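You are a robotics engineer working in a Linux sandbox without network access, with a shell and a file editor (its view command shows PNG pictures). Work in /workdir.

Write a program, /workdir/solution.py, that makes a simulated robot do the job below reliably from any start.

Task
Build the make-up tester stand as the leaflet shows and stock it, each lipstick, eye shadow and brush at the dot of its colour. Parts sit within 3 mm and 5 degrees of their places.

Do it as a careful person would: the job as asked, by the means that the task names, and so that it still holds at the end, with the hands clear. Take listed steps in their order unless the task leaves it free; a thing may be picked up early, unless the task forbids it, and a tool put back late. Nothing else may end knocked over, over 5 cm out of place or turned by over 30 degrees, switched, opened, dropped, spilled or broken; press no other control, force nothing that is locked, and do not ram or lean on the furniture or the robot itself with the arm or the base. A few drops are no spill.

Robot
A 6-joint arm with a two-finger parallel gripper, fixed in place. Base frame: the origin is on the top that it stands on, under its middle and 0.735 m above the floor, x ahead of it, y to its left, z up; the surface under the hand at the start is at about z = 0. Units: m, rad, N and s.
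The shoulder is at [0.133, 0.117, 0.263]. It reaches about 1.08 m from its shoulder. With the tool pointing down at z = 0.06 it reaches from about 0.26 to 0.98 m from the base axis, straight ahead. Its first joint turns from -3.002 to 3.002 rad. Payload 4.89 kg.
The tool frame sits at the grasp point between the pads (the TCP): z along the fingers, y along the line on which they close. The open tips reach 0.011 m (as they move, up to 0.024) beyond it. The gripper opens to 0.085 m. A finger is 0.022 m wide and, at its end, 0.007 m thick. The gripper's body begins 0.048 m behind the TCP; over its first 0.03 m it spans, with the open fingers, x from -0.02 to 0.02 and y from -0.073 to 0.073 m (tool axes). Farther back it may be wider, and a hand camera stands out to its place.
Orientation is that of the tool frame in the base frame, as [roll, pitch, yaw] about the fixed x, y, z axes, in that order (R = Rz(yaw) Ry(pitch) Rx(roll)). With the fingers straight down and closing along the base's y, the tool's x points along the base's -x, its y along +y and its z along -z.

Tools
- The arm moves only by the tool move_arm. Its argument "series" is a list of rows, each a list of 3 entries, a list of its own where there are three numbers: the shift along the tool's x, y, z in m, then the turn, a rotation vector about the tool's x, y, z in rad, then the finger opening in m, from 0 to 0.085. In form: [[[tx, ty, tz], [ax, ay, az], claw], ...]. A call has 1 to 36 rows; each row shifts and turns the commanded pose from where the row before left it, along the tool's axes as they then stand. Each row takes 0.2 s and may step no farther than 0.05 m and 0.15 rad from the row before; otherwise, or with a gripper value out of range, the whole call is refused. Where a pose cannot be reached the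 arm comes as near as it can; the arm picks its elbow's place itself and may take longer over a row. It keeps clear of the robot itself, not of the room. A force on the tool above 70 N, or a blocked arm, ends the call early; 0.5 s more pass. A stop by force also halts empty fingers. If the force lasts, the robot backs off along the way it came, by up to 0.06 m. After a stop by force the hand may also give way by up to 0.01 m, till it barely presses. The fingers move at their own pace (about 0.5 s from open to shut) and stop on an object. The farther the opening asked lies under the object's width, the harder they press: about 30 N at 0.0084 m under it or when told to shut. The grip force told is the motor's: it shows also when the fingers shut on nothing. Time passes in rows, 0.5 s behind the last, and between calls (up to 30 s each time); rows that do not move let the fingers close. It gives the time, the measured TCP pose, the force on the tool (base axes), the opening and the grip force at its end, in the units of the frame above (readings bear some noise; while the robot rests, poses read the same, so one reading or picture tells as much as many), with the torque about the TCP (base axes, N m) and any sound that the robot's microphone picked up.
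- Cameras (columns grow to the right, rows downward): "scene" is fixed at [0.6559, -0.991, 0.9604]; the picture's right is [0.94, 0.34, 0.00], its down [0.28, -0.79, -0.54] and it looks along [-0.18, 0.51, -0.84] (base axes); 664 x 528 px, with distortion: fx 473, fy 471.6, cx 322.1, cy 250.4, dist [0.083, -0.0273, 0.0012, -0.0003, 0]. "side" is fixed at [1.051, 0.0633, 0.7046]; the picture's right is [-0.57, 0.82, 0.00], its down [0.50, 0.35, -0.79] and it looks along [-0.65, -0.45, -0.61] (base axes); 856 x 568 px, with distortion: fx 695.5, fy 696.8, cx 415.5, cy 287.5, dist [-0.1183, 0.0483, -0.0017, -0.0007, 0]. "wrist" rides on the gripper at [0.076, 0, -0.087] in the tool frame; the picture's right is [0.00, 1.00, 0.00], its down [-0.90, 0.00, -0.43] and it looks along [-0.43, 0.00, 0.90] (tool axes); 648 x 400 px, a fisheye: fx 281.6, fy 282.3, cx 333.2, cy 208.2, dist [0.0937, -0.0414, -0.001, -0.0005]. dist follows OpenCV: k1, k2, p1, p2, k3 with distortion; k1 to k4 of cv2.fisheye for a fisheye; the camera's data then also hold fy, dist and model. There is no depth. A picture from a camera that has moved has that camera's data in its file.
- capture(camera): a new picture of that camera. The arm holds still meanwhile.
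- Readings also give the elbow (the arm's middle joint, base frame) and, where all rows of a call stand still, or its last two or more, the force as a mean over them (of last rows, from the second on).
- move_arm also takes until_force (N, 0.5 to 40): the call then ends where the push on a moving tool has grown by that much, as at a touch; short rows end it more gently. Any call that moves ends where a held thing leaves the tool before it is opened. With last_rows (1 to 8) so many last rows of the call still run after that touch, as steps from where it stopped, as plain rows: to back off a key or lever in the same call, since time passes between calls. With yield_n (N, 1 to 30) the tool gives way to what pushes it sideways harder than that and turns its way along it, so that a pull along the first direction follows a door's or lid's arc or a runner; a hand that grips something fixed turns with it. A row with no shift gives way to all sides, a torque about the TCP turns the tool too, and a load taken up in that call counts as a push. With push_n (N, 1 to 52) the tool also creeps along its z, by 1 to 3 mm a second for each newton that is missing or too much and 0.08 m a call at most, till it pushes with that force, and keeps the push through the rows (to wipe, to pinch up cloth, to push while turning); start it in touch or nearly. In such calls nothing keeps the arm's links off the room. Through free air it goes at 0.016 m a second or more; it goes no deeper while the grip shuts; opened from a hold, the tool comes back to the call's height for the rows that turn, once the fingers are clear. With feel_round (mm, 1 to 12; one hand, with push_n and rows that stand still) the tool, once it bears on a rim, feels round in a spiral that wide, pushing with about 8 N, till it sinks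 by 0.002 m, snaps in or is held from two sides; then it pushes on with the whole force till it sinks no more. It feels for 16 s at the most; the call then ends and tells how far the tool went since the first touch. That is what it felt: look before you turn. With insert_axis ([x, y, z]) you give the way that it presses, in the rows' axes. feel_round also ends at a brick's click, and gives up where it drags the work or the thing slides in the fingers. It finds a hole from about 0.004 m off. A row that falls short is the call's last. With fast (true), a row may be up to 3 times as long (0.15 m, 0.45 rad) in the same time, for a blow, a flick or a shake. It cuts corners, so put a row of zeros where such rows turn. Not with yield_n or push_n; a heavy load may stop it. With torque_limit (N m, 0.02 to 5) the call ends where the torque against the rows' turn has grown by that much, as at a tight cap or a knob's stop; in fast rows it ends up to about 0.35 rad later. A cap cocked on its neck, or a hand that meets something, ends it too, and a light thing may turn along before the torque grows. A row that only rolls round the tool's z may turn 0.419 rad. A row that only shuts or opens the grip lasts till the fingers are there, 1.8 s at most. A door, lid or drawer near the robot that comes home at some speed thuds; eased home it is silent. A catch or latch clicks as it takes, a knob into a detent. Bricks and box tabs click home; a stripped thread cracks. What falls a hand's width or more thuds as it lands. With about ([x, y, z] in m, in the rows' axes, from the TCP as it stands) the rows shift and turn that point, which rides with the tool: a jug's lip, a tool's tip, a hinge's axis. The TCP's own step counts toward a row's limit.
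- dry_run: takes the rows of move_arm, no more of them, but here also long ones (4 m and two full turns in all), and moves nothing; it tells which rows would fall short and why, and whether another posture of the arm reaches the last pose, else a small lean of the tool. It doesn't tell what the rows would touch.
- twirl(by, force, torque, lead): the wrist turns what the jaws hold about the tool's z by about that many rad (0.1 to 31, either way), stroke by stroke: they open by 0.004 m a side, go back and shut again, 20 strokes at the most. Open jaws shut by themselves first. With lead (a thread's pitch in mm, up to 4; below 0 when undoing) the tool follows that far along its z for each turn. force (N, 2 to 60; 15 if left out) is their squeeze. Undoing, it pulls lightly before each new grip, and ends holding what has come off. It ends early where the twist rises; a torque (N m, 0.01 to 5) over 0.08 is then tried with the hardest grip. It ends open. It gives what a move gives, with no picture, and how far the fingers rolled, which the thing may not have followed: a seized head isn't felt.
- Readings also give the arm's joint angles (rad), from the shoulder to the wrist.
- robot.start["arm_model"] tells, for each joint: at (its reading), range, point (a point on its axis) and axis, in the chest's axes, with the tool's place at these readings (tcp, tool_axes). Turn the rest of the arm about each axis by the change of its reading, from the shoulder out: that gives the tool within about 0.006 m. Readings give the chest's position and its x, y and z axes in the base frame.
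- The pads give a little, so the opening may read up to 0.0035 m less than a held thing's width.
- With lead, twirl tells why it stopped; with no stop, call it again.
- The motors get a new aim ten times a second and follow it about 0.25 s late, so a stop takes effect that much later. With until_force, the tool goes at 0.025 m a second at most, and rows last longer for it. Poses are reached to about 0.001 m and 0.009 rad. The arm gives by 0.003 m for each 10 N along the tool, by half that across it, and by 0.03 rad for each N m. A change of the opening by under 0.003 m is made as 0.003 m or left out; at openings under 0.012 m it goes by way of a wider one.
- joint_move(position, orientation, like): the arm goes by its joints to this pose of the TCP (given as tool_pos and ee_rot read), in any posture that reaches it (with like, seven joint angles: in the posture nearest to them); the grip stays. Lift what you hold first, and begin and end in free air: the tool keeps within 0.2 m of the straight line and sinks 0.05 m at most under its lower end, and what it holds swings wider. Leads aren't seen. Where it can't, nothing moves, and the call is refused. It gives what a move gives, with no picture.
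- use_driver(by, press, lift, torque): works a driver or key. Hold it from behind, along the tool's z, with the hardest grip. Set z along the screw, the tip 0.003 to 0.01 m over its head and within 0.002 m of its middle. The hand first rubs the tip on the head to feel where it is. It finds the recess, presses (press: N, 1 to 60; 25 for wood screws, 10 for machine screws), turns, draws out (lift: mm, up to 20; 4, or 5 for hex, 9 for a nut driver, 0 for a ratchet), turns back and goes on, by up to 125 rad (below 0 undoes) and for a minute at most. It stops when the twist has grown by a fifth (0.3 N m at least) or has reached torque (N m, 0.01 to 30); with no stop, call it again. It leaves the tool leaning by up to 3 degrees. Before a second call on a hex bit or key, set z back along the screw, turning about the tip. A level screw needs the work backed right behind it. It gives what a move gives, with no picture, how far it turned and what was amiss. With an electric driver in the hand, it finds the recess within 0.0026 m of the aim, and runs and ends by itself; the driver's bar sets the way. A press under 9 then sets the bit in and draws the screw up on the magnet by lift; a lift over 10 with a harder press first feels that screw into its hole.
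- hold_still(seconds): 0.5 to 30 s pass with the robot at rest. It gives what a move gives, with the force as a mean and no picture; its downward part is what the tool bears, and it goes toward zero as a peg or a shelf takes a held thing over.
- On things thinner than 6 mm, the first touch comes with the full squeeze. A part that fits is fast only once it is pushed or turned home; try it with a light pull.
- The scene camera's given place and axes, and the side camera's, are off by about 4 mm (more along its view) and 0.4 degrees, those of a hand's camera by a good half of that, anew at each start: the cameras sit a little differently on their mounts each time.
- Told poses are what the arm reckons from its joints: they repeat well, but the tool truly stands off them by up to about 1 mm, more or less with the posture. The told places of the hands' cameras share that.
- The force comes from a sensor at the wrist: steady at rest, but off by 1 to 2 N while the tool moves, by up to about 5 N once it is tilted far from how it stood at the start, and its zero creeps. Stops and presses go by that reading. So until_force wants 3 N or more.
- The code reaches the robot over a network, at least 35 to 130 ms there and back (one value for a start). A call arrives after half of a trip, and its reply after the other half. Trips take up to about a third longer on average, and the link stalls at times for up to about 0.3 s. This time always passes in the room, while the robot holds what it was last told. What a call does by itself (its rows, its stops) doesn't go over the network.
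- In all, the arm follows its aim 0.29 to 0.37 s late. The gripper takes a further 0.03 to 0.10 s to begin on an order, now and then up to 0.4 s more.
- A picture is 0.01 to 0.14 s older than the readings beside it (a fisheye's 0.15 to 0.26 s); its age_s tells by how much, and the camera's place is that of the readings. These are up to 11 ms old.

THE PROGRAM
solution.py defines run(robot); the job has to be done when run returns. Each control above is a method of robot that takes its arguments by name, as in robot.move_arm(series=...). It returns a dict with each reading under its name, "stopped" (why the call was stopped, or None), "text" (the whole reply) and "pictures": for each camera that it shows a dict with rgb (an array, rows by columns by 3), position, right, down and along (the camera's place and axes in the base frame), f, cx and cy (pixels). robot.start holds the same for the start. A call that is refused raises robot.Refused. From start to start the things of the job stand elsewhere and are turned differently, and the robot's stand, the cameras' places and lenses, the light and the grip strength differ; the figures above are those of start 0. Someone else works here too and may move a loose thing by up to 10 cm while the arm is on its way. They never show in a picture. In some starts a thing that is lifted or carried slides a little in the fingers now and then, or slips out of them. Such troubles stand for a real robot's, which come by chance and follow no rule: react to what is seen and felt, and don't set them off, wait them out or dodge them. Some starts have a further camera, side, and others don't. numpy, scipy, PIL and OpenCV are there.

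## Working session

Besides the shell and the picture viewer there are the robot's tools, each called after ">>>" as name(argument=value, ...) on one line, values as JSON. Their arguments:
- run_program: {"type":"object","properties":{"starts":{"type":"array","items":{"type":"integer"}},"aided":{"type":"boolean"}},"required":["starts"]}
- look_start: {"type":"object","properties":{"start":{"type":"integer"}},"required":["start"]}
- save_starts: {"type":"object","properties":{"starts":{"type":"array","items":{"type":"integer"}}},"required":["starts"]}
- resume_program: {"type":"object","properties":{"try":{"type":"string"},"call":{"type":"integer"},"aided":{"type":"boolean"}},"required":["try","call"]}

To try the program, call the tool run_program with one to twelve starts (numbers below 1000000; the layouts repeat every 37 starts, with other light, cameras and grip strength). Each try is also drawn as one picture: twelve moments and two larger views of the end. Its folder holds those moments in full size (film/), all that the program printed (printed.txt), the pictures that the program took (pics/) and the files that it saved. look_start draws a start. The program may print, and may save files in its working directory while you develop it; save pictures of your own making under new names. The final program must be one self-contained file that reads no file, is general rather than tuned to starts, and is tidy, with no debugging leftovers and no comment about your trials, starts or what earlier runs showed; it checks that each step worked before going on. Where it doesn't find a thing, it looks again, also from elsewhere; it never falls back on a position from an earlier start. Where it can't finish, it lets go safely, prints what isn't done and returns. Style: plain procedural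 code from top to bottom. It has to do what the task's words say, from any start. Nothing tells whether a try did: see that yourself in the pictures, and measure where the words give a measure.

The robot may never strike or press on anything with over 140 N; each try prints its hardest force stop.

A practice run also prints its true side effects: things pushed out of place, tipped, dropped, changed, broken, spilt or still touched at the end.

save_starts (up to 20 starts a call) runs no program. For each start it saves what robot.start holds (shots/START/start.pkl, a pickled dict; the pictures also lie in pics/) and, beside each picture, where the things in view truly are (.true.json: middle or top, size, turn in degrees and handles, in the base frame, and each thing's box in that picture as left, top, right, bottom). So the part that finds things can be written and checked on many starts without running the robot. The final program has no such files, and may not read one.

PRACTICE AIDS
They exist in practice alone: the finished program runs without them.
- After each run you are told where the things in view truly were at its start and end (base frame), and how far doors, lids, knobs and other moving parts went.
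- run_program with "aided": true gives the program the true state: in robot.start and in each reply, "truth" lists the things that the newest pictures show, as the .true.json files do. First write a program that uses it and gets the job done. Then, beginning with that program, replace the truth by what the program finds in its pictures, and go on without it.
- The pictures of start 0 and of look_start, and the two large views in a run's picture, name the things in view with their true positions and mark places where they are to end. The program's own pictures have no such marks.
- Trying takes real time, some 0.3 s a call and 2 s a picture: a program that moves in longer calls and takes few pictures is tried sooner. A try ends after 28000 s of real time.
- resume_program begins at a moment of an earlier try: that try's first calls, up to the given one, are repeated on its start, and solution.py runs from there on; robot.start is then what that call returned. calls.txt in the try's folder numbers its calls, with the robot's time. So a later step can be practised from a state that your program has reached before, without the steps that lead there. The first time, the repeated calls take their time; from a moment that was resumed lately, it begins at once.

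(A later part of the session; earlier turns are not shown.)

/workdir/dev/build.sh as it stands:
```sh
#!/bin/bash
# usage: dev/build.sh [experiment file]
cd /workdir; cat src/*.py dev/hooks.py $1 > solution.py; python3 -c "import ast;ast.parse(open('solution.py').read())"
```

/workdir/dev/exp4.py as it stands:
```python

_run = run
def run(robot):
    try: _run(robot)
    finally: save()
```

```bash
cd /workdir; dev/build.sh dev/exp4.py; cat src/j_work.py
```

```text
# ------------------------------------------------------------------ taking a part

def seat_of(job, part):
    """Where a part belongs, given how the things that are to hold it stand."""
    pose = job.base.pose @ part.seat
    if part.kind == "lipstick":
        holes = carried(job.riser.pose, np.outer(RISER_HOLES, X * MM))
        pose[:2, 3] = holes[length(holes - pose[:3, 3]).argmin(), :2]
    if part.kind in ("mirror", "header"):
        left, right = (carried(post.pose, Z * 0.13) for post in job.posts)
        pose = upright(*(left + right)[:2] / 2, pose[2, 3], np.arctan2(right[1] - left[1], right[0] - left[0]))
    return pose


def depth_of(part):
    return GRIPS[part.kind][4] * MM


def side_view(job, pose, point):
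    """A picture of a point with the hand turned as at a pose, but from another side than from there; or None."""
    ahead = length(point - carried(pose, job.camera[:3, 3]))
    places = [pose @ pose_of((x * (ahead + back), y * (ahead + back), -back)) for back in (0.03, 0.06, 0.09, 0.13)
              for x, y in ((-0.3, 0.4), (-0.3, -0.4), (0, 0.5), (0, -0.5), (-0.5, 0))]
    free = room(places, job.gap, obstacles(job), load_blocks(job))
    for place in [place for place, gap in zip(places, free) if gap > 0.012 and within_easy_reach(place)][:4]:
        if travel(job, place):
            return snapshot(job)
    return view_from_above(job, point, 0.26)


def plan_detour(job, part):
    """A plan to set a part down where one has been taken from, so that it can go from there to its seat; or None.

    It is turned on the table; a bar that lies on its side is stood on its end.
    """
    pose, world, plans = part.pose, obstacles(job, [part])[1:], []
    rest = part.rests[2] if part.kind in BARS and not is_upright(pose) else pose
    rest = shifted(rest, -middle_of(part, rest) * (1, 1, 0) - Z * bottom_of(placed(rest, part.shape.blocks)))
    yaws = np.arange(0, 6.28, np.pi / 6 if part.period or not is_upright(pose) else 7)
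    targets = np.reshape([upright(*place[:2], 0.004, yaw) @ rest for place in job.vacated for yaw in yaws], (-1, 4, 4))
    free = clearance(placed(targets, part.shape.blocks), world, 0.06)
    for target in targets[np.argsort(-free, kind="stable")][:min(48, (free > 0.02).sum())]:
        plan = plan_carry(job, part, target, 0)
        part.pose = target
        onward = plan and plan_carry(job, part, seat_of(job, part), depth_of(part))
        part.pose = pose
        if onward:
            plans.append((plan.cost + onward.cost, plan))
            if plans[-1][0] < 1.5 + 0.3 * len(plans):
                break
    return min(plans, key=lambda pair: pair[0])[1] if plans else None


def choose_plan(job, part):
    """The plan to carry a part to its seat, or else to a better place to take it from; or None."""
    plan = plan_carry(job, part, seat_of(job, part), depth_of(part))
    if plan is not None:
        plan.direct = True
    elif part.kind not in HOLDERS or not is_upright(part.pose):
        plan = plan_detour(job, part)
        note("detour", plan is not None)
    return plan


def come_near(job, part):
    """Bring the open hand to just before a part and measure the part from there. Returns the plan, or None."""
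    views = []
    for _ in range(5):
        plan, expected = choose_plan(job, part), middle_of(part)
        if plan is None:
            note("no plan")
            part.pose = None
            return None
        start = backed(part.pose @ plan.tool, stand_off(part, np.eye(4), plan.tool))
        job.gap = plan.opening if views else max(plan.opening, 0.05)
        if views and not travel(job, start):
            note("no way")
            part.failed_grips.append(plan.grip)
            return None
        views = views[:1] + [snapshot(job) if views else side_view(job, start, expected)]
        is_seen = views[-1] is not None and confirm(job, views[-1:], part)
        is_moved = is_seen and length(middle_of(part) - expected) > 0.009
        if not is_seen or len(views) > 1 and not is_moved and not confirm(job, views, part):
            part.pose = None
            return None
        check_neighbours(job, views[-1:], part)
        views = [] if is_moved else views
        if len(views) > 1 and length(middle_of(part) - expected) < 0.004:
            note("plan", part.name, plan.cost, np.degrees(angle_between(plan.tool[:3, 2], -Z)), plan.tool[:3, 3] * 1000, plan.opening, "at", part.pose[:3, 3] * 1000, part.pose[:2, 2])
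            return plan
    return None


def hold_after_closing(job, part, plan):
    """How a part sits in the fingers once they have turned it flat to the pads and centred it."""
    hold = inverse(job.hand) @ part.pose
    normal = hold[:3, :3] @ (np.round(plan.tool[:3, 1]) if part.period else plan.tool[:3, 1])
    hold = pose_of(axes=turn(np.cross(normal, Y))) @ hold
    return shifted(hold, -Y * carried(hold, part.shape.blocks[0, :3])[1])


def take(job, part, plan):
    """Close in on a part, grip it and lift it clear; says whether it is in the hand."""
    grip, start = part.pose @ plan.tool, job.hand
    move(job, [backed(grip, stand_off(part, np.eye(4), plan.tool))])
    unloaded = job.reading["wrist_force"][2]
    stop = move(job, [backed(grip, 0.004)], until_force=5) or move(job, [grip], until_force=5)
    if not stop:
        move(job, gap=plan.width - SQUEEZE, rest=4)
    note("grip", stop, (inverse(grip) @ job.hand)[:3, 3] * 1000, job.reading["finger_gap"], job.reading["grasp_force"], job.reading["wrist_force"])
    if not stop and holds(job) and -0.0045 < job.reading["finger_gap"] - plan.width < 0.0025:
        job.load, job.hold, grip = part, hold_after_closing(job, part, plan), job.hand
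        way_out = (grip @ job.hold)[:3, 2] if is_upright(part.pose) else Z
        move(job, [shifted(grip, way_out * GRIPS[part.kind][3] * MM)], step=0.008, rest=3)
        note("lifted", job.reading["finger_gap"], job.reading["wrist_force"][2] - unloaded)
        if holds(job) and unloaded - job.reading["wrist_force"][2] < 3.2:
            job.vacated += [middle_of(part)] * (part.kind not in HOLDERS)
            return True
        if holds(job):
            move(job, [grip], until_force=10)
        else:
            start = shifted(job.hand, Z * 0.01)
        job.load = None
    move(job, gap=max(plan.opening, job.reading["finger_gap"] + 0.006 * holds(job)), rest=3)
    move(job, [start], step=0.015)
    part.pose, part.lost = None, True
    part.failed_grips.append(plan.grip)
    return False


# ------------------------------------------------------------------ setting a part in its place

# Where to try again, in millimetres: along the pads, where the hold is least certain, and across them.
SEARCH = [(0, 0)] * 3 + [(2, 0), (-2, 0), (0, 1.5), (0, -1.5), (4, 0), (-4, 0), *product((2.5, -2.5), (2, -2))]


def level_axes(hand):
    """Along the pads on the level, across them, and up."""
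    return np.array([unit(np.cross(hand[:3, 1], Z)), hand[:3, 1], Z]).T


def measure_hold(job, view, hold, doubt):
    """Measure how the part sits in the fingers, near the expected hold.

    It is taken to have turned between the pads if that fits better by more than the doubt.
    """
    part, axes = job.load, level_axes(job.hand)
    job.hold, view.load = hold, NOTHING
    if part.kind != "mirror":
        kept, turned = (fit_shape([view], part.shape, job.hand @ hold, [0.001, 0.001, 1e-4, 0.004, swing, 0.004],
                                  reaches, axes=axes, pivot=inverse(hold)[:3, 3])
                        for swing, reaches in ((0.004, (6, 4, 3, 2, 2)), (0.08, (24, 16, 10, 6, 4, 3, 2, 2))))
        note("hold", *[np.r_[(f.pose - job.hand @ hold)[:3, 3] @ axes * 1000, np.degrees(turn_of(f.pose[:3, :3] @ (job.hand @ hold)[:3, :3].T) @ axes), f.share, f.support].round(2) for f in (kept, turned)])
        job.hold = inverse(job.hand) @ (turned if turned.share > kept.share + doubt else kept).pose
    view.load = placed(job.hand, load_blocks(job))


def measure_hosts(job, views, part):
    """Measure the base and whatever else is to hold a part; says whether the base is where it was."""
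    hosts = [job.base] + {"lipstick": [job.riser], "mirror": job.posts, "header": job.posts}.get(part.kind, [])
    for host in hosts:
        lean, shift = (0.02, 0.0005) if host.kind == "post" else (1e-4, 0.003)
        freedom = [shift, shift, 1e-4, lean, lean, 0.015]
        fit = fit_shape(views, host.shape, host.pose, freedom, (8, 5, 3, 2, 2), screens_for(job, host))
        note("host", host.name, (fit.pose - host.pose)[:3, 3] * 1000, np.degrees(turn_of(fit.pose[:3, :3] @ host.pose[:3, :3].T)), fit.share, fit.support)
        if fit.share > 0.35:
            settle(job, host, fit.pose)
        elif host is job.base and (fit.share > 0 or part.kind != "lipstick"):
            return False
    return True


def find_base(job):
    """Find the base again, together with what is built on it."""
    stand, place = make_stand(job.base, [part for part in job.parts if part.done]), job.base.pose[:3, 3]
    for distance in (0.36, 0.45):
        if stand.pose is None:
            find_things(job, views_of(job, place, distance), [stand], place, 0.25)
    if stand.pose is None:
        find_from_afar(job, stand)
    settle(job, job.base, stand.pose)


def held_over(job, seat, height):
    """The hand's pose at which the part in it is this high over a seat."""
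    return shifted(seat, Z * height) @ inverse(job.hold)


def height_over(job, seat):
    return (job.hand @ job.hold)[2, 3] - seat[2, 3]


def carry_over(job, seat, height):
    """Carry the part to over a place, if there is room high enough for it to have slid down in the fingers."""
    goals = (held_over(job, seat, height + spare) for spare in (0.032, 0.022, 0.012))
    return any(within_easy_reach(goal) and travel(job, goal) for goal in goals)


def aim(job, part, plan, hold):
    """Carry the part over its seat and measure both from there; returns the seat, or None."""
    for _ in range(3):
        seat, views = seat_of(job, part) @ plan.spin, []
        for side in (-1, 1) if part.kind in ("mirror", "header") else ():
            if travel(job, held_over(job, seat, depth_of(part) + 0.014) @ pose_of((-0.09, side * 0.045, -0.05))):
                views.append(snapshot(job))
        if not carry_over(job, seat, depth_of(part)):
            return None
        view = snapshot(job)
        measure_hold(job, view, hold, 0.09)
        if measure_hosts(job, views + [view], part):
            return seat_of(job, part) @ plan.spin
        find_base(job)
    return None


def lower(job, seat, force, least=-0.008):
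    """Lower the part towards a seat until it bears; returns how far it is still above the seat."""
    move(job, [held_over(job, seat, least)], until_force=force)
    note("touch", force, bool(job.reading["stopped"]), (inverse(seat) @ job.hand @ job.hold)[:3, 3] * 1000, job.reading["wrist_force"], job.reading["ft_torque"])
    return height_over(job, seat)


def lead_in(job, seat, depth):
    """Lower the part into a seat, with a firmer push once it is past the rim; returns how far it is still above it."""
    if not move(job, [held_over(job, seat, depth + 0.008)], until_force=4):
        move(job, [held_over(job, seat, depth + 0.004)], until_force=4)
    left = height_over(job, seat) if job.reading["stopped"] else lower(job, seat, 4)
    if 0.0015 < left < depth - 0.0012:
        left = lower(job, shifted(job.hand @ job.hold, -Z * left), 12)
    return left


def feel_slide(job, seat, depth):
    """Set the part on the rim beside its seat and lift it again; returns how far it has slid down in the fingers."""
    sides = [shifted(seat, job.hand[:3, 1] * (way, way, 0)) for way in (0.0055, -0.0055)]
    free = room([held_over(job, side, depth) for side in sides], job.reading["finger_gap"], obstacles(job))
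    move(job, [held_over(job, sides[free.argmax()], height_over(job, seat))])
    slide = lower(job, sides[free.argmax()], 4, depth - 0.002) - depth + 0.0005
    move(job, [shifted(job.hand, Z * 0.012)], step=0.008, rest=4)
    note("slide", slide * 1000)
    return slide


def insert(job, part, plan):
    """Lead the part into its seat, trying round about if it meets the rim; says whether it is down on the floor.

    The mirror goes in so deep that a slide in the fingers cannot be mistaken for a touch on the rim.
    """
    depth, hold, deep = depth_of(part), job.hold, part.kind == "mirror"
    seat = aim(job, part, plan, hold)
    for attempt, (along, across) in enumerate(SEARCH):
        if seat is None or not holds(job):
            return False
        left = lead_in(job, shifted(seat, level_axes(job.hand) @ (along, across, 0) * MM), depth)
        if not holds(job) or -0.005 < left < (0.04 if deep else min(depth - 0.0025, 0.004)):
            return holds(job)
        rise = max(0.006, np.clip(left, 0, 0.035) + depth + 0.005 - left)
        move(job, [shifted(job.hand, Z * rise)], step=0.008, rest=4)
        slide = left - depth if deep or not holds(job) else feel_slide(job, seat, depth)
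        hold = shifted(hold, -slide * job.hand[2, :3]) if slide > 0.003 else hold
        view = snapshot(job)
        measure_hold(job, view, hold, np.inf if attempt else 0.03)
        seat = seat_of(job, part) @ plan.spin if measure_hosts(job, [view], part) else aim(job, part, plan, hold)
    return False


def let_go(job, opening):
    """Open the fingers a little and draw them back from the part."""
    part = job.load
    settle(job, part, job.hand @ job.hold)
    away = stand_off(part, part.pose, job.hand)
    move(job, gap=opening, rest=4)
    job.load = None
    move(job, [backed(job.hand, away)], step=0.012)


def note_drop(job):
    """The part has left the fingers: it is to be looked for under the hand."""
    part, job.load = job.load, None
    part.last, part.pose, part.lost = job.hand @ job.hold, None, True
    note("DROP", part.name, part.last[:3, 3])
    move(job, [shifted(job.hand, Z * 0.02)])


def set_down(job, place, opening):
    """Set the part in the hand down at a place, or else where it is."""
    depth = GRIPS[job.load.kind][3] * MM - 0.01
    if not carry_over(job, place, depth):
        place = shifted(job.hand @ job.hold, -Z * lowest(job, job.hand))
    if holds(job):
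        lead_in(job, place, depth)
        let_go(job, opening)
    else:
        note_drop(job)


# ------------------------------------------------------------------ checking a step

def fit_in_seat(job, views, part, pose):
    """Fit a part that is near a pose in its seat. A brush's glossy handle mirrors the base, so it is left out."""
    screens = np.vstack([screens_for(job, part)] + [placed(pose, [rod(12, (0, 76))])] * (part.kind == "brush"))
    freedom = [0.001, 0.001, 0.002, 0.01, 0.01, 0.01 if part.period else 1e-4]
    fit = fit_shape(views, part.shape, pose, freedom, (4, 3, 2, 2), screens)
    fit.proof = colour_proof(views, part, fit.pose, screens)
    fit.score = (fit.share + 0.25 * fit.proof) * (fit.support > 0.08)
    return fit


def sits(job, views, part):
    """Whether the pictures show a part down in its seat; if so, that is noted."""
    seat = seat_of(job, part)
    fit = fit_in_seat(job, views, part, seat)
    off, tilt = middle_of(part, fit.pose) - middle_of(part, seat), apart(seat, fit.pose)[1]
    note("sits?", part.name, off * 1000, np.degrees(tilt), fit.proof, fit.share, fit.support)
    part.seen = fit.score > 0.5 and np.abs(off).max() < 0.0025 and tilt < 0.02
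    if part.seen:
        settle(job, part, seat)
    return part.seen


def leans(job, views, part):
    """Whether the pictures show a brush leaning on the rim of its hole; if so, its pose is noted."""
    poses = [seat_of(job, part) @ pose_of(axes=turn(way * 0.07)) for way in circle(10)]
    fit = max((fit_in_seat(job, views, part, pose) for pose in poses), key=lambda fit: fit.score)
    note("leans?", part.name, fit.pose[:3, 2], fit.score)
    if fit.score > 0.55:
        settle(job, part, fit.pose)
    return fit.score > 0.55


def check_seat(job, part, views):
    """Look whether a part that was felt to be home sits in its seat; if it clearly is elsewhere, it is not done."""
    for distance in (None, 0.22, 0.28):
        views = views_of(job, middle_of(part), distance) if distance else views
        if not measure_hosts(job, views, part):
            find_base(job)
        if sits(job, views, part):
            return True
    seat, part.done, part.lost = seat_of(job, part), False, True
    if not (part.kind == "brush" and leans(job, views, part)):
        if not confirm(job, views, part):
            part.pose = None
            look_over(job, seat[:3, 3])
        if part.pose is not None and measure(job, views_of(job, middle_of(part), 0.24), part, part.pose).share < 0.6:
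            part.pose = None
    if part.pose is None or length(middle_of(part) - middle_of(part, seat)) < 0.0025 and is_upright(part.pose):
        note("unseen", part.name, part.pose is None)
        part.done = True
        settle(job, part, seat)
    return part.done


def put_in(job, part):
    """Find a part, take it, set it in its seat and look at it there; it is tried again if any of this fails."""
    for _ in range(6):
        if part.pose is None:
            survey(job, [part])
            if part.pose is not None and part.kind in BARS and part.lost:
                find_right_side(job, part)
        if part.done or part.pose is None:
            return
        plan = come_near(job, part)
        if plan is None or not take(job, part, plan):
            continue
        if plan.direct and insert(job, part, plan):
            part.done = True
            let_go(job, plan.release)
            views = [snapshot(job), side_view(job, job.hand, middle_of(part))]
            check_seat(job, part, [view for view in views if view is not None])
        elif not holds(job):
            note_drop(job)
            seat = seat_of(job, part)
            if length((part.last - seat)[:2, 3]) < 0.015:
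                part.done = sits(job, views_of(job, middle_of(part, seat), 0.24), part)
        elif plan.direct:
            part.failed_grips.append(plan.grip)
            set_down(job, part.last, plan.opening)
        else:
            set_down(job, plan.target @ plan.spin, plan.release)
```

>>> run_program(starts=[85,383,397,93,94,95,96,97,99,100])

```text
start 85: the program ran to its end; ended at 988 s after 491 calls; force stops 0; side effects: none; picture: runs/026_start85/film.png
truly, at the start (base frame, m): tester stand base middle [0.592, 0.042, 0.012], turned -37.0 degrees; lipstick riser middle [0.442, -0.232, 0.018], turned 53.0 degrees; beige lipstick middle [0.764, 0.277, 0.04], turned -163.0 degrees; pink lipstick middle [0.715, 0.355, 0.04], turned -63.0 degrees; orange lipstick middle [0.827, 0.347, 0.04], turned 45.0 degrees; red lipstick middle [0.637, 0.257, 0.04], turned 61.0 degrees; purple lipstick middle [0.728, 0.248, 0.04], turned 45.0 degrees; brown lipstick middle [0.826, 0.395, 0.04], turned 107.0 degrees; blue eye shadow middle [0.906, 0.22, 0.013], turned -38.0 degrees; teal eye shadow middle [0.767, 0.195, 0.013], turned 45.0 degrees; green eye shadow middle [0.916, 0.297, 0.013], turned -84.0 degrees; yellow eye shadow middle [0.836, 0.182, 0.013], turned 45.0 degrees; grey eye shadow middle [0.824, 0.251, 0.013], turned 45.0 degrees; bronzer brush middle [0.376, -0.114, 0.071], turned 53.0 degrees; blush brush middle [0.406, -0.074, 0.067], turned 53.0 degrees; eye brush middle [0.347, -0.155, 0.062], turned 53.0 degrees
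truly, at the end (base frame, m): tester stand base middle [0.593, 0.042, 0.012], turned -37.0 degrees; lipstick riser middle [0.58, 0.062, 0.031], turned 143.0 degrees; beige lipstick middle [0.514, 0.112, 0.066], turned 114.0 degrees; pink lipstick middle [0.541, 0.091, 0.066], turned -100.0 degrees; orange lipstick middle [0.567, 0.072, 0.066], turned -37.0 degrees; red lipstick middle [0.594, 0.052, 0.066], turned 24.0 degrees; purple lipstick middle [0.62, 0.032, 0.066], turned 8.0 degrees; brown lipstick middle [0.646, 0.012, 0.066], turned 69.0 degrees; blue eye shadow middle [0.478, 0.06, 0.026], turned -29.0 degrees; teal eye shadow middle [0.518, 0.028, 0.026], turned -99.0 degrees; green eye shadow middle [0.559, -0.002, 0.026], turned 30.0 degrees; yellow eye shadow middle [0.6, -0.034, 0.026], turned 143.0 degrees; grey eye shadow middle [0.64, -0.063, 0.026], turned 7.0 degrees; bronzer brush middle [0.717, 0.026, 0.072], turned 46.0 degrees; blush brush middle [0.696, -0.004, 0.068], turned -88.0 degrees; eye brush middle [0.674, -0.032, 0.063], turned 32.0 degrees
The stand is built and stocked.

start 383: the program ran to its end; ended at 1076 s after 519 calls; force stops 0; side effects: none; picture: runs/026_start383/film.png
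truly, at the start (base frame, m): tester stand base middle [0.438, -0.36, 0.012], turned 90.0 degrees; lipstick riser middle [0.154, -0.459, 0.018], turned -9.0 degrees; beige lipstick middle [0.763, -0.323, 0.04], turned -64.0 degrees; pink lipstick middle [0.769, -0.25, 0.04], turned 25.0 degrees; orange lipstick middle [0.822, -0.337, 0.04], turned -3.0 degrees; red lipstick middle [0.638, -0.242, 0.04], turned -167.0 degrees; purple lipstick middle [0.687, -0.38, 0.04], turned -141.0 degrees; brown lipstick middle [0.814, -0.261, 0.04], turned 95.0 degrees; blue eye shadow middle [0.786, -0.458, 0.013], turned -3.0 degrees; teal eye shadow middle [0.643, -0.425, 0.013], turned -13.0 degrees; green eye shadow middle [0.846, -0.438, 0.013], turned 58.0 degrees; yellow eye shadow middle [0.704, -0.479, 0.013], turned -18.0 degrees; grey eye shadow middle [0.749, -0.398, 0.013], turned -3.0 degrees; bronzer brush middle [0.228, -0.347, 0.071], turned -9.0 degrees; blush brush middle [0.277, -0.355, 0.067], turned -9.0 degrees; eye brush middle [0.178, -0.339, 0.062], turned -9.0 degrees
truly, at the end (base frame, m): tester stand base middle [0.438, -0.36, 0.012], turned 90.0 degrees; lipstick riser middle [0.43, -0.382, 0.031], turned 90.0 degrees; beige lipstick middle [0.43, -0.465, 0.066], turned 176.0 degrees; pink lipstick middle [0.43, -0.431, 0.066], turned -65.0 degrees; orange lipstick middle [0.43, -0.398, 0.066], turned -100.0 degrees; red lipstick middle [0.43, -0.365, 0.066], turned -124.0 degrees; purple lipstick middle [0.43, -0.332, 0.066], turned -81.0 degrees; brown lipstick middle [0.43, -0.3, 0.066], turned -174.0 degrees; blue eye shadow middle [0.493, -0.462, 0.026], turned -49.0 degrees; teal eye shadow middle [0.494, -0.411, 0.026], turned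 -74.0 degrees; green eye shadow middle [0.494, -0.361, 0.026], turned -33.0 degrees; yellow eye shadow middle [0.495, -0.309, 0.026], turned 41.0 degrees; grey eye shadow middle [0.495, -0.258, 0.026], turned 45.0 degrees; bronzer brush middle [0.377, -0.25, 0.072], turned 127.0 degrees; blush brush middle [0.413, -0.25, 0.068], turned 140.0 degrees; eye brush middle [0.449, -0.25, 0.063], turned 20.0 degrees
The stand is built and stocked.

start 397: the program ran to its end; ended at 980 s after 455 calls; force stops 0; side effects: none; picture: runs/026_start397/film.png
truly, at the start (base frame, m): tester stand base middle [0.644, 0.034, 0.012], turned -34.0 degrees; lipstick riser middle [0.433, -0.219, 0.018], turned 55.0 degrees; beige lipstick middle [0.778, 0.297, 0.04], turned 45.0 degrees; pink lipstick middle [0.679, 0.357, 0.036], turned 19.0 degrees; orange lipstick middle [0.794, 0.338, 0.04], turned -178.0 degrees; red lipstick middle [0.689, 0.287, 0.04], turned 45.0 degrees; purple lipstick middle [0.702, 0.22, 0.04], turned -150.0 degrees; brown lipstick middle [0.794, 0.41, 0.04], turned -75.0 degrees; blue eye shadow middle [0.893, 0.239, 0.013], turned 45.0 degrees; teal eye shadow middle [0.767, 0.195, 0.013], turned 45.0 degrees; green eye shadow middle [0.874, 0.36, 0.013], turned 131.0 degrees; yellow eye shadow middle [0.836, 0.182, 0.013], turned 45.0 degrees; grey eye shadow middle [0.798, 0.252, 0.013], turned -73.0 degrees; bronzer brush middle [0.364, -0.104, 0.071], turned 55.0 degrees; blush brush middle [0.393, -0.063, 0.067], turned 55.0 degrees; eye brush middle [0.336, -0.145, 0.062], turned 55.0 degrees
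truly, at the end (base frame, m): tester stand base middle [0.644, 0.034, 0.012], turned -34.0 degrees; lipstick riser middle [0.631, 0.052, 0.031], turned 146.0 degrees; beige lipstick middle [0.562, 0.098, 0.066], turned -48.0 degrees; pink lipstick middle [0.59, 0.08, 0.066], turned 75.0 degrees; orange lipstick middle [0.617, 0.061, 0.066], turned 118.0 degrees; red lipstick middle [0.644, 0.043, 0.066], turned 101.0 degrees; purple lipstick middle [0.672, 0.024, 0.066], turned 177.0 degrees; brown lipstick middle [0.7, 0.007, 0.066], turned -108.0 degrees; blue eye shadow middle [0.528, 0.044, 0.026], turned 56.0 degrees; teal eye shadow middle [0.571, 0.016, 0.026], turned -33.0 degrees; green eye shadow middle [0.614, -0.012, 0.026], turned -172.0 degrees; yellow eye shadow middle [0.656, -0.041, 0.026], turned 146.0 degrees; grey eye shadow middle [0.698, -0.069, 0.026], turned -107.0 degrees; bronzer brush middle [0.766, 0.025, 0.072], turned 36.0 degrees; blush brush middle [0.751, -0.005, 0.068], turned -84.0 degrees; eye brush middle [0.73, -0.035, 0.063], turned -68.0 degrees
The stand is built and stocked.

start 93: the program ran to its end; ended at 960 s after 481 calls; force stops 0; side effects: none; picture: runs/026_start93/film.png
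truly, at the start (base frame, m): tester stand base middle [0.563, -0.066, 0.012], turned 99.0 degrees; lipstick riser middle [0.343, -0.327, 0.018], turned 37.0 degrees; beige lipstick middle [0.691, 0.234, 0.04], turned 14.0 degrees; pink lipstick middle [0.622, 0.303, 0.036], turned -90.0 degrees; orange lipstick middle [0.757, 0.276, 0.04], turned 45.0 degrees; red lipstick middle [0.53, 0.201, 0.036], turned -118.0 degrees; purple lipstick middle [0.665, 0.206, 0.04], turned 24.0 degrees; brown lipstick middle [0.684, 0.365, 0.036], turned 138.0 degrees; blue eye shadow middle [0.841, 0.188, 0.013], turned -5.0 degrees; teal eye shadow middle [0.656, 0.127, 0.013], turned 171.0 degrees; green eye shadow middle [0.809, 0.263, 0.013], turned 10.0 degrees; yellow eye shadow middle [0.776, 0.087, 0.013], turned -38.0 degrees; grey eye shadow middle [0.76, 0.204, 0.013], turned -113.0 degrees; bronzer brush middle [0.312, -0.196, 0.071], turned 37.0 degrees; blush brush middle [0.351, -0.165, 0.067], turned 37.0 degrees; eye brush middle [0.272, -0.226, 0.062], turned 37.0 degrees
truly, at the end (base frame, m): tester stand base middle [0.563, -0.066, 0.012], turned 99.0 degrees; lipstick riser middle [0.559, -0.089, 0.031], turned 99.0 degrees; beige lipstick middle [0.572, -0.17, 0.066], turned -52.0 degrees; pink lipstick middle [0.567, -0.138, 0.066], turned -171.0 degrees; orange lipstick middle [0.562, -0.105, 0.066], turned -36.0 degrees; red lipstick middle [0.556, -0.073, 0.066], turned 162.0 degrees; purple lipstick middle [0.551, -0.04, 0.066], turned -58.0 degrees; brown lipstick middle [0.545, -0.008, 0.066], turned 57.0 degrees; blue eye shadow middle [0.635, -0.158, 0.026], turned -46.0 degrees; teal eye shadow middle [0.627, -0.108, 0.026], turned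 -160.0 degrees; green eye shadow middle [0.618, -0.058, 0.026], turned -25.0 degrees; yellow eye shadow middle [0.61, -0.007, 0.026], turned -14.0 degrees; grey eye shadow middle [0.602, 0.044, 0.026], turned -89.0 degrees; bronzer brush middle [0.484, 0.03, 0.072], turned 170.0 degrees; blush brush middle [0.519, 0.038, 0.068], turned 107.0 degrees; eye brush middle [0.555, 0.044, 0.063], turned 107.0 degrees
The stand is built and stocked.

start 94: the program ran to its end; ended at 954 s after 478 calls; force stops 0; side effects: none; picture: runs/026_start94/film.png
truly, at the start (base frame, m): tester stand base middle [0.537, -0.01, 0.012], turned -33.0 degrees; lipstick riser middle [0.358, -0.289, 0.018], turned 51.0 degrees; beige lipstick middle [0.74, 0.245, 0.04], turned -47.0 degrees; pink lipstick middle [0.656, 0.286, 0.04], turned 146.0 degrees; orange lipstick middle [0.757, 0.276, 0.04], turned 45.0 degrees; red lipstick middle [0.614, 0.244, 0.04], turned -22.0 degrees; purple lipstick middle [0.658, 0.177, 0.04], turned 45.0 degrees; brown lipstick middle [0.716, 0.392, 0.036], turned 56.0 degrees; blue eye shadow middle [0.843, 0.175, 0.013], turned -90.0 degrees; teal eye shadow middle [0.671, 0.121, 0.013], turned -80.0 degrees; green eye shadow middle [0.81, 0.237, 0.013], turned 45.0 degrees; yellow eye shadow middle [0.775, 0.105, 0.013], turned 56.0 degrees; grey eye shadow middle [0.753, 0.18, 0.013], turned 45.0 degrees; bronzer brush middle [0.297, -0.169, 0.071], turned 51.0 degrees; blush brush middle [0.329, -0.13, 0.067], turned 51.0 degrees; eye brush middle [0.266, -0.208, 0.062], turned 51.0 degrees
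truly, at the end (base frame, m): tester stand base middle [0.537, -0.01, 0.012], turned -33.0 degrees; lipstick riser middle [0.523, 0.008, 0.031], turned -33.0 degrees; beige lipstick middle [0.454, 0.053, 0.066], turned -126.0 degrees; pink lipstick middle [0.481, 0.035, 0.066], turned 113.0 degrees; orange lipstick middle [0.509, 0.017, 0.066], turned 12.0 degrees; red lipstick middle [0.537, -0.001, 0.066], turned -56.0 degrees; purple lipstick middle [0.565, -0.019, 0.066], turned 12.0 degrees; brown lipstick middle [0.592, -0.037, 0.066], turned 23.0 degrees; blue eye shadow middle [0.421, -0.002, 0.026], turned -78.0 degrees; teal eye shadow middle [0.463, -0.029, 0.026], turned -155.0 degrees; green eye shadow middle [0.506, -0.058, 0.026], turned 102.0 degrees; yellow eye shadow middle [0.549, -0.085, 0.026], turned -21.0 degrees; grey eye shadow middle [0.591, -0.113, 0.026], turned 17.0 degrees; bronzer brush middle [0.663, -0.019, 0.072], turned 78.0 degrees; blush brush middle [0.643, -0.049, 0.068], turned -58.0 degrees; eye brush middle [0.624, -0.079, 0.063], turned 17.0 degrees
The stand is built and stocked.

start 95: the program ran to its end; ended at 939 s after 470 calls; force stops 0; side effects: none; picture: runs/026_start95/film.png
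truly, at the start (base frame, m): tester stand base middle [0.601, 0.045, 0.012], turned -52.0 degrees; lipstick riser middle [0.45, -0.217, 0.018], turned 41.0 degrees; beige lipstick middle [0.778, 0.297, 0.04], turned 45.0 degrees; pink lipstick middle [0.675, 0.356, 0.036], turned -36.0 degrees; orange lipstick middle [0.827, 0.347, 0.04], turned 45.0 degrees; red lipstick middle [0.689, 0.287, 0.04], turned 45.0 degrees; purple lipstick middle [0.704, 0.232, 0.04], turned -79.0 degrees; brown lipstick middle [0.846, 0.399, 0.04], turned -72.0 degrees; blue eye shadow middle [0.893, 0.239, 0.013], turned 45.0 degrees; teal eye shadow middle [0.767, 0.195, 0.013], turned 45.0 degrees; green eye shadow middle [0.88, 0.308, 0.013], turned 45.0 degrees; yellow eye shadow middle [0.841, 0.169, 0.013], turned 75.0 degrees; grey eye shadow middle [0.793, 0.249, 0.013], turned 47.0 degrees; bronzer brush middle [0.411, -0.088, 0.071], turned 41.0 degrees; blush brush middle [0.449, -0.055, 0.067], turned 41.0 degrees; eye brush middle [0.374, -0.121, 0.062], turned 41.0 degrees
truly, at the end (base frame, m): tester stand base middle [0.601, 0.045, 0.012], turned -52.0 degrees; lipstick riser middle [0.594, 0.066, 0.031], turned 128.0 degrees; beige lipstick middle [0.544, 0.131, 0.066], turned -22.0 degrees; pink lipstick middle [0.564, 0.105, 0.066], turned 17.0 degrees; orange lipstick middle [0.584, 0.079, 0.066], turned -38.0 degrees; red lipstick middle [0.603, 0.053, 0.066], turned 83.0 degrees; purple lipstick middle [0.624, 0.027, 0.066], turned -26.0 degrees; brown lipstick middle [0.644, 0.0, 0.066], turned -124.0 degrees; blue eye shadow middle [0.494, 0.091, 0.026], turned 38.0 degrees; teal eye shadow middle [0.525, 0.051, 0.026], turned 115.0 degrees; green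 eye shadow middle [0.557, 0.011, 0.026], turned 82.0 degrees; yellow eye shadow middle [0.588, -0.03, 0.026], turned 158.0 degrees; grey eye shadow middle [0.619, -0.071, 0.026], turned -5.0 degrees; bronzer brush middle [0.718, -0.004, 0.072], turned 63.0 degrees; blush brush middle [0.689, -0.027, 0.068], turned -131.0 degrees; eye brush middle [0.66, -0.048, 0.063], turned -13.0 degrees
The stand is built and stocked.

start 96: the program ran to its end; ended at 909 s after 449 calls; force stops 0; side effects: none; picture: runs/026_start96/film.png
truly, at the start (base frame, m): tester stand base middle [0.407, -0.456, 0.012], turned -172.0 degrees; lipstick riser middle [0.468, -0.783, 0.018], turned 76.0 degrees; beige lipstick middle [0.363, -0.159, 0.04], turned -20.0 degrees; pink lipstick middle [0.261, -0.121, 0.04], turned 103.0 degrees; orange lipstick middle [0.345, -0.098, 0.04], turned 169.0 degrees; red lipstick middle [0.229, -0.282, 0.036], turned -100.0 degrees; purple lipstick middle [0.363, -0.212, 0.04], turned -87.0 degrees; brown lipstick middle [0.264, -0.044, 0.04], turned 42.0 degrees; blue eye shadow middle [0.471, -0.107, 0.013], turned 88.0 degrees; teal eye shadow middle [0.41, -0.226, 0.013], turned 88.0 degrees; green eye shadow middle [0.405, -0.051, 0.013], turned 61.0 degrees; yellow eye shadow middle [0.469, -0.187, 0.013], turned 88.0 degrees; grey eye shadow middle [0.421, -0.136, 0.013], turned 176.0 degrees; bronzer brush middle [0.362, -0.699, 0.071], turned 76.0 degrees; blush brush middle [0.374, -0.651, 0.067], turned 76.0 degrees; eye brush middle [0.35, -0.748, 0.062], turned 76.0 degrees
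truly, at the end (base frame, m): tester stand base middle [0.407, -0.456, 0.012], turned -172.0 degrees; lipstick riser middle [0.43, -0.461, 0.031], turned 8.0 degrees; beige lipstick middle [0.511, -0.449, 0.066], turned 3.0 degrees; pink lipstick middle [0.479, -0.454, 0.066], turned -24.0 degrees; orange lipstick middle [0.447, -0.459, 0.066], turned 177.0 degrees; red lipstick middle [0.414, -0.464, 0.066], turned -63.0 degrees; purple lipstick middle [0.381, -0.469, 0.066], turned -64.0 degrees; brown lipstick middle [0.349, -0.474, 0.066], turned 64.0 degrees; blue eye shadow middle [0.5, -0.386, 0.026], turned -8.0 degrees; teal eye shadow middle [0.449, -0.394, 0.026], turned -128.0 degrees; green eye shadow middle [0.398, -0.401, 0.026], turned -170.0 degrees; yellow eye shadow middle [0.349, -0.409, 0.026], turned 51.0 degrees; grey eye shadow middle [0.298, -0.415, 0.026], turned 154.0 degrees; bronzer brush middle [0.307, -0.534, 0.072], turned -51.0 degrees; blush brush middle [0.302, -0.498, 0.068], turned -82.0 degrees; eye brush middle [0.297, -0.463, 0.063], turned 9.0 degrees
The stand is built and stocked.

start 97: the program ran to its end; ended at 854 s after 428 calls; force stops 0; side effects: none; picture: runs/026_start97/film.png
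truly, at the start (base frame, m): tester stand base middle [0.365, -0.46, 0.012], turned 89.0 degrees; lipstick riser middle [0.475, -0.778, 0.018], turned 88.0 degrees; beige lipstick middle [0.34, -0.14, 0.04], turned 90.0 degrees; pink lipstick middle [0.263, -0.144, 0.04], turned 43.0 degrees; orange lipstick middle [0.34, -0.07, 0.04], turned 90.0 degrees; red lipstick middle [0.267, -0.198, 0.04], turned -91.0 degrees; purple lipstick middle [0.314, -0.264, 0.04], turned -178.0 degrees; brown lipstick middle [0.228, -0.049, 0.036], turned 0.0 degrees; blue eye shadow middle [0.469, -0.116, 0.013], turned 142.0 degrees; teal eye shadow middle [0.361, -0.204, 0.013], turned 145.0 degrees; green eye shadow middle [0.389, -0.032, 0.013], turned -123.0 degrees; yellow eye shadow middle [0.463, -0.18, 0.013], turned 90.0 degrees; grey eye shadow middle [0.396, -0.131, 0.013], turned -97.0 degrees; bronzer brush middle [0.355, -0.718, 0.071], turned 88.0 degrees; blush brush middle [0.357, -0.668, 0.067], turned 88.0 degrees; eye brush middle [0.353, -0.768, 0.062], turned 88.0 degrees
truly, at the end (base frame, m): tester stand base middle [0.365, -0.46, 0.012], turned 89.0 degrees; lipstick riser middle [0.356, -0.482, 0.031], turned 88.0 degrees; beige lipstick middle [0.354, -0.565, 0.066], turned -47.0 degrees; pink lipstick middle [0.355, -0.532, 0.066], turned 10.0 degrees; orange lipstick middle [0.356, -0.499, 0.066], turned 178.0 degrees; red lipstick middle [0.356, -0.466, 0.066], turned -137.0 degrees; purple lipstick middle [0.357, -0.432, 0.066], turned 91.0 degrees; brown lipstick middle [0.359, -0.4, 0.066], turned 88.0 degrees; blue eye shadow middle [0.419, -0.563, 0.026], turned 65.0 degrees; teal eye shadow middle [0.419, -0.513, 0.026], turned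 -172.0 degrees; green eye shadow middle [0.421, -0.462, 0.026], turned -79.0 degrees; yellow eye shadow middle [0.422, -0.411, 0.026], turned 119.0 degrees; grey eye shadow middle [0.424, -0.36, 0.026], turned -42.0 degrees; bronzer brush middle [0.306, -0.348, 0.072], turned -168.0 degrees; blush brush middle [0.342, -0.349, 0.068], turned 86.0 degrees; eye brush middle [0.378, -0.35, 0.063], turned 26.0 degrees
The stand is built and stocked.

start 99: the program ran to its end; ended at 1604 s after 605 calls; force stops 0; side effects: none; picture: runs/026_start99/film.png
truly, at the start (base frame, m): tester stand base middle [0.421, -0.501, 0.012], turned 26.0 degrees; lipstick riser middle [0.455, -0.864, 0.018], turned 84.0 degrees; beige lipstick middle [0.35, -0.167, 0.04], turned 169.0 degrees; pink lipstick middle [0.268, -0.192, 0.04], turned 25.0 degrees; orange lipstick middle [0.332, -0.133, 0.04], turned 4.0 degrees; red lipstick middle [0.249, -0.246, 0.04], turned -143.0 degrees; purple lipstick middle [0.337, -0.206, 0.04], turned 36.0 degrees; brown lipstick middle [0.242, -0.098, 0.04], turned 69.0 degrees; blue eye shadow middle [0.45, -0.135, 0.013], turned 91.0 degrees; teal eye shadow middle [0.394, -0.256, 0.013], turned 91.0 degrees; green eye shadow middle [0.391, -0.084, 0.013], turned 41.0 degrees; yellow eye shadow middle [0.452, -0.215, 0.013], turned 91.0 degrees; grey eye shadow middle [0.393, -0.176, 0.013], turned 91.0 degrees; bronzer brush middle [0.339, -0.796, 0.071], turned 84.0 degrees; blush brush middle [0.344, -0.746, 0.067], turned 84.0 degrees; eye brush middle [0.333, -0.845, 0.062], turned 84.0 degrees
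truly, at the end (base frame, m): tester stand base middle [0.421, -0.501, 0.012], turned 26.0 degrees; lipstick riser middle [0.398, -0.503, 0.031], turned 26.0 degrees; beige lipstick middle [0.325, -0.54, 0.066], turned -165.0 degrees; pink lipstick middle [0.354, -0.525, 0.066], turned 73.0 degrees; orange lipstick middle [0.384, -0.511, 0.066], turned -1.0 degrees; red lipstick middle [0.414, -0.496, 0.066], turned -102.0 degrees; purple lipstick middle [0.443, -0.482, 0.066], turned 92.0 degrees; brown lipstick middle [0.473, -0.468, 0.066], turned 121.0 degrees; blue eye shadow middle [0.354, -0.596, 0.026], turned 13.0 degrees; teal eye shadow middle [0.4, -0.574, 0.026], turned 86.0 degrees; green eye shadow middle [0.445, -0.551, 0.026], turned 20.0 degrees; yellow eye shadow middle [0.492, -0.53, 0.026], turned 86.0 degrees; grey eye shadow middle [0.538, -0.507, 0.026], turned 99.0 degrees; bronzer brush middle [0.3, -0.798, 0.022], turned 165.0 degrees; blush brush middle [0.509, -0.429, 0.068], turned 79.0 degrees; eye brush middle [0.525, -0.462, 0.063], turned -162.0 degrees
Stopped: a step of the leaflet could not be finished
Not done: bronzer brush

start 100: the program ran to its end; ended at 877 s after 423 calls; force stops 0; side effects: none; picture: runs/026_start100/film.png
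truly, at the start (base frame, m): tester stand base middle [0.425, -0.432, 0.012], turned 179.0 degrees; lipstick riser middle [0.466, -0.752, 0.018], turned -92.0 degrees; beige lipstick middle [0.336, -0.157, 0.04], turned -79.0 degrees; pink lipstick middle [0.285, -0.14, 0.04], turned 90.0 degrees; orange lipstick middle [0.346, -0.09, 0.04], turned 101.0 degrees; red lipstick middle [0.225, -0.209, 0.036], turned -89.0 degrees; purple lipstick middle [0.311, -0.236, 0.04], turned 124.0 degrees; brown lipstick middle [0.225, -0.092, 0.036], turned 47.0 degrees; blue eye shadow middle [0.484, -0.12, 0.013], turned 81.0 degrees; teal eye shadow middle [0.405, -0.22, 0.013], turned 90.0 degrees; green eye shadow middle [0.402, -0.017, 0.013], turned 53.0 degrees; yellow eye shadow middle [0.467, -0.2, 0.013], turned 177.0 degrees; grey eye shadow middle [0.405, -0.14, 0.013], turned 90.0 degrees; bronzer brush middle [0.325, -0.701, 0.071], turned 93.0 degrees; blush brush middle [0.323, -0.651, 0.067], turned 93.0 degrees; eye brush middle [0.328, -0.751, 0.062], turned 93.0 degrees
truly, at the end (base frame, m): tester stand base middle [0.425, -0.432, 0.012], turned 179.0 degrees; lipstick riser middle [0.448, -0.44, 0.031], turned 179.0 degrees; beige lipstick middle [0.53, -0.441, 0.066], turned -35.0 degrees; pink lipstick middle [0.497, -0.441, 0.066], turned -46.0 degrees; orange lipstick middle [0.464, -0.441, 0.066], turned 100.0 degrees; red lipstick middle [0.431, -0.44, 0.066], turned -59.0 degrees; purple lipstick middle [0.399, -0.44, 0.066], turned 139.0 degrees; brown lipstick middle [0.366, -0.44, 0.066], turned 77.0 degrees; blue eye shadow middle [0.528, -0.377, 0.026], turned 5.0 degrees; teal eye shadow middle [0.477, -0.376, 0.026], turned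 44.0 degrees; green eye shadow middle [0.426, -0.375, 0.026], turned 172.0 degrees; yellow eye shadow middle [0.375, -0.376, 0.026], turned -153.0 degrees; grey eye shadow middle [0.324, -0.374, 0.026], turned 59.0 degrees; bronzer brush middle [0.315, -0.493, 0.072], turned 122.0 degrees; blush brush middle [0.315, -0.457, 0.068], turned -90.0 degrees; eye brush middle [0.316, -0.421, 0.063], turned 32.0 degrees
The stand is built and stocked.
```

```bash
cd /workdir; cat dev/ev.sh; dev/ev.sh 026 | cut -c1-220; grep -n "===== bronzer" runs/026_start99/notes.txt
```

```text
#!/bin/bash
cd /workdir; for r in runs/$1*; do echo "$r $(grep -E "TRACE|DROP|STOPPED|SHORT|slide|detour|no plan|no way|unseen|leans|neighbour|visit" $r/notes.txt | awk '{if($2=="visit"){v++}else if($2=="STOPPED"&&/held thing/){}else{printf "| %s %s %s %s ",$1,$2,$3,($2=="STOPPED"?$(NF-17) $(NF-16):"")}}END{print "visits",v}' | cut -c1-420)"; done
runs/026_start100 | 89.1 SHORT (np.float64(0.003880586000828573),  | 120.3 slide 0.6212  visits 2
runs/026_start383 | 291.0 slide 0.5888  | 909.6 leans? bronzer  visits 4
runs/026_start397 | 147.2 slide 0.5256  visits 2
runs/026_start85 visits 4
runs/026_start93 | 46.6 SHORT (np.float64(0.0030229909661736248),  | 126.9 SHORT (np.float64(0.003715935916818227),  | 155.4 slide 0.6821  | 189.2 SHORT (np.float64(0.0031432052068161983),  | 212.7 SHORT (np.float64(0.00
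runs/026_start94 | 372.8 slide 2.4449  | 383.5 slide 2.3535  | 467.8 slide 1.9937  | 477.9 slide 2.3605  visits 3
runs/026_start95 | 781.4 leans? blush  visits 2
runs/026_start96 | 319.3 slide 0.4389  visits 3
runs/026_start97 | 115.7 slide 0.8209  | 362.4 slide 0.3346  | 558.4 SHORT (np.float64(0.004474178698954322),  visits 2
runs/026_start99 | 96.3 SHORT (np.float64(0.004630044455708619),  | 286.3 slide -0.4155  | 338.8 slide -0.079  | 666.2 SHORT (np.float64(0.003087485342229814),  | 734.7 detour False  | 734.7 no plan  | 783.8 detour False
469:1162.0 ===== bronzer brush
556:1387.0 ===== bronzer brush
```

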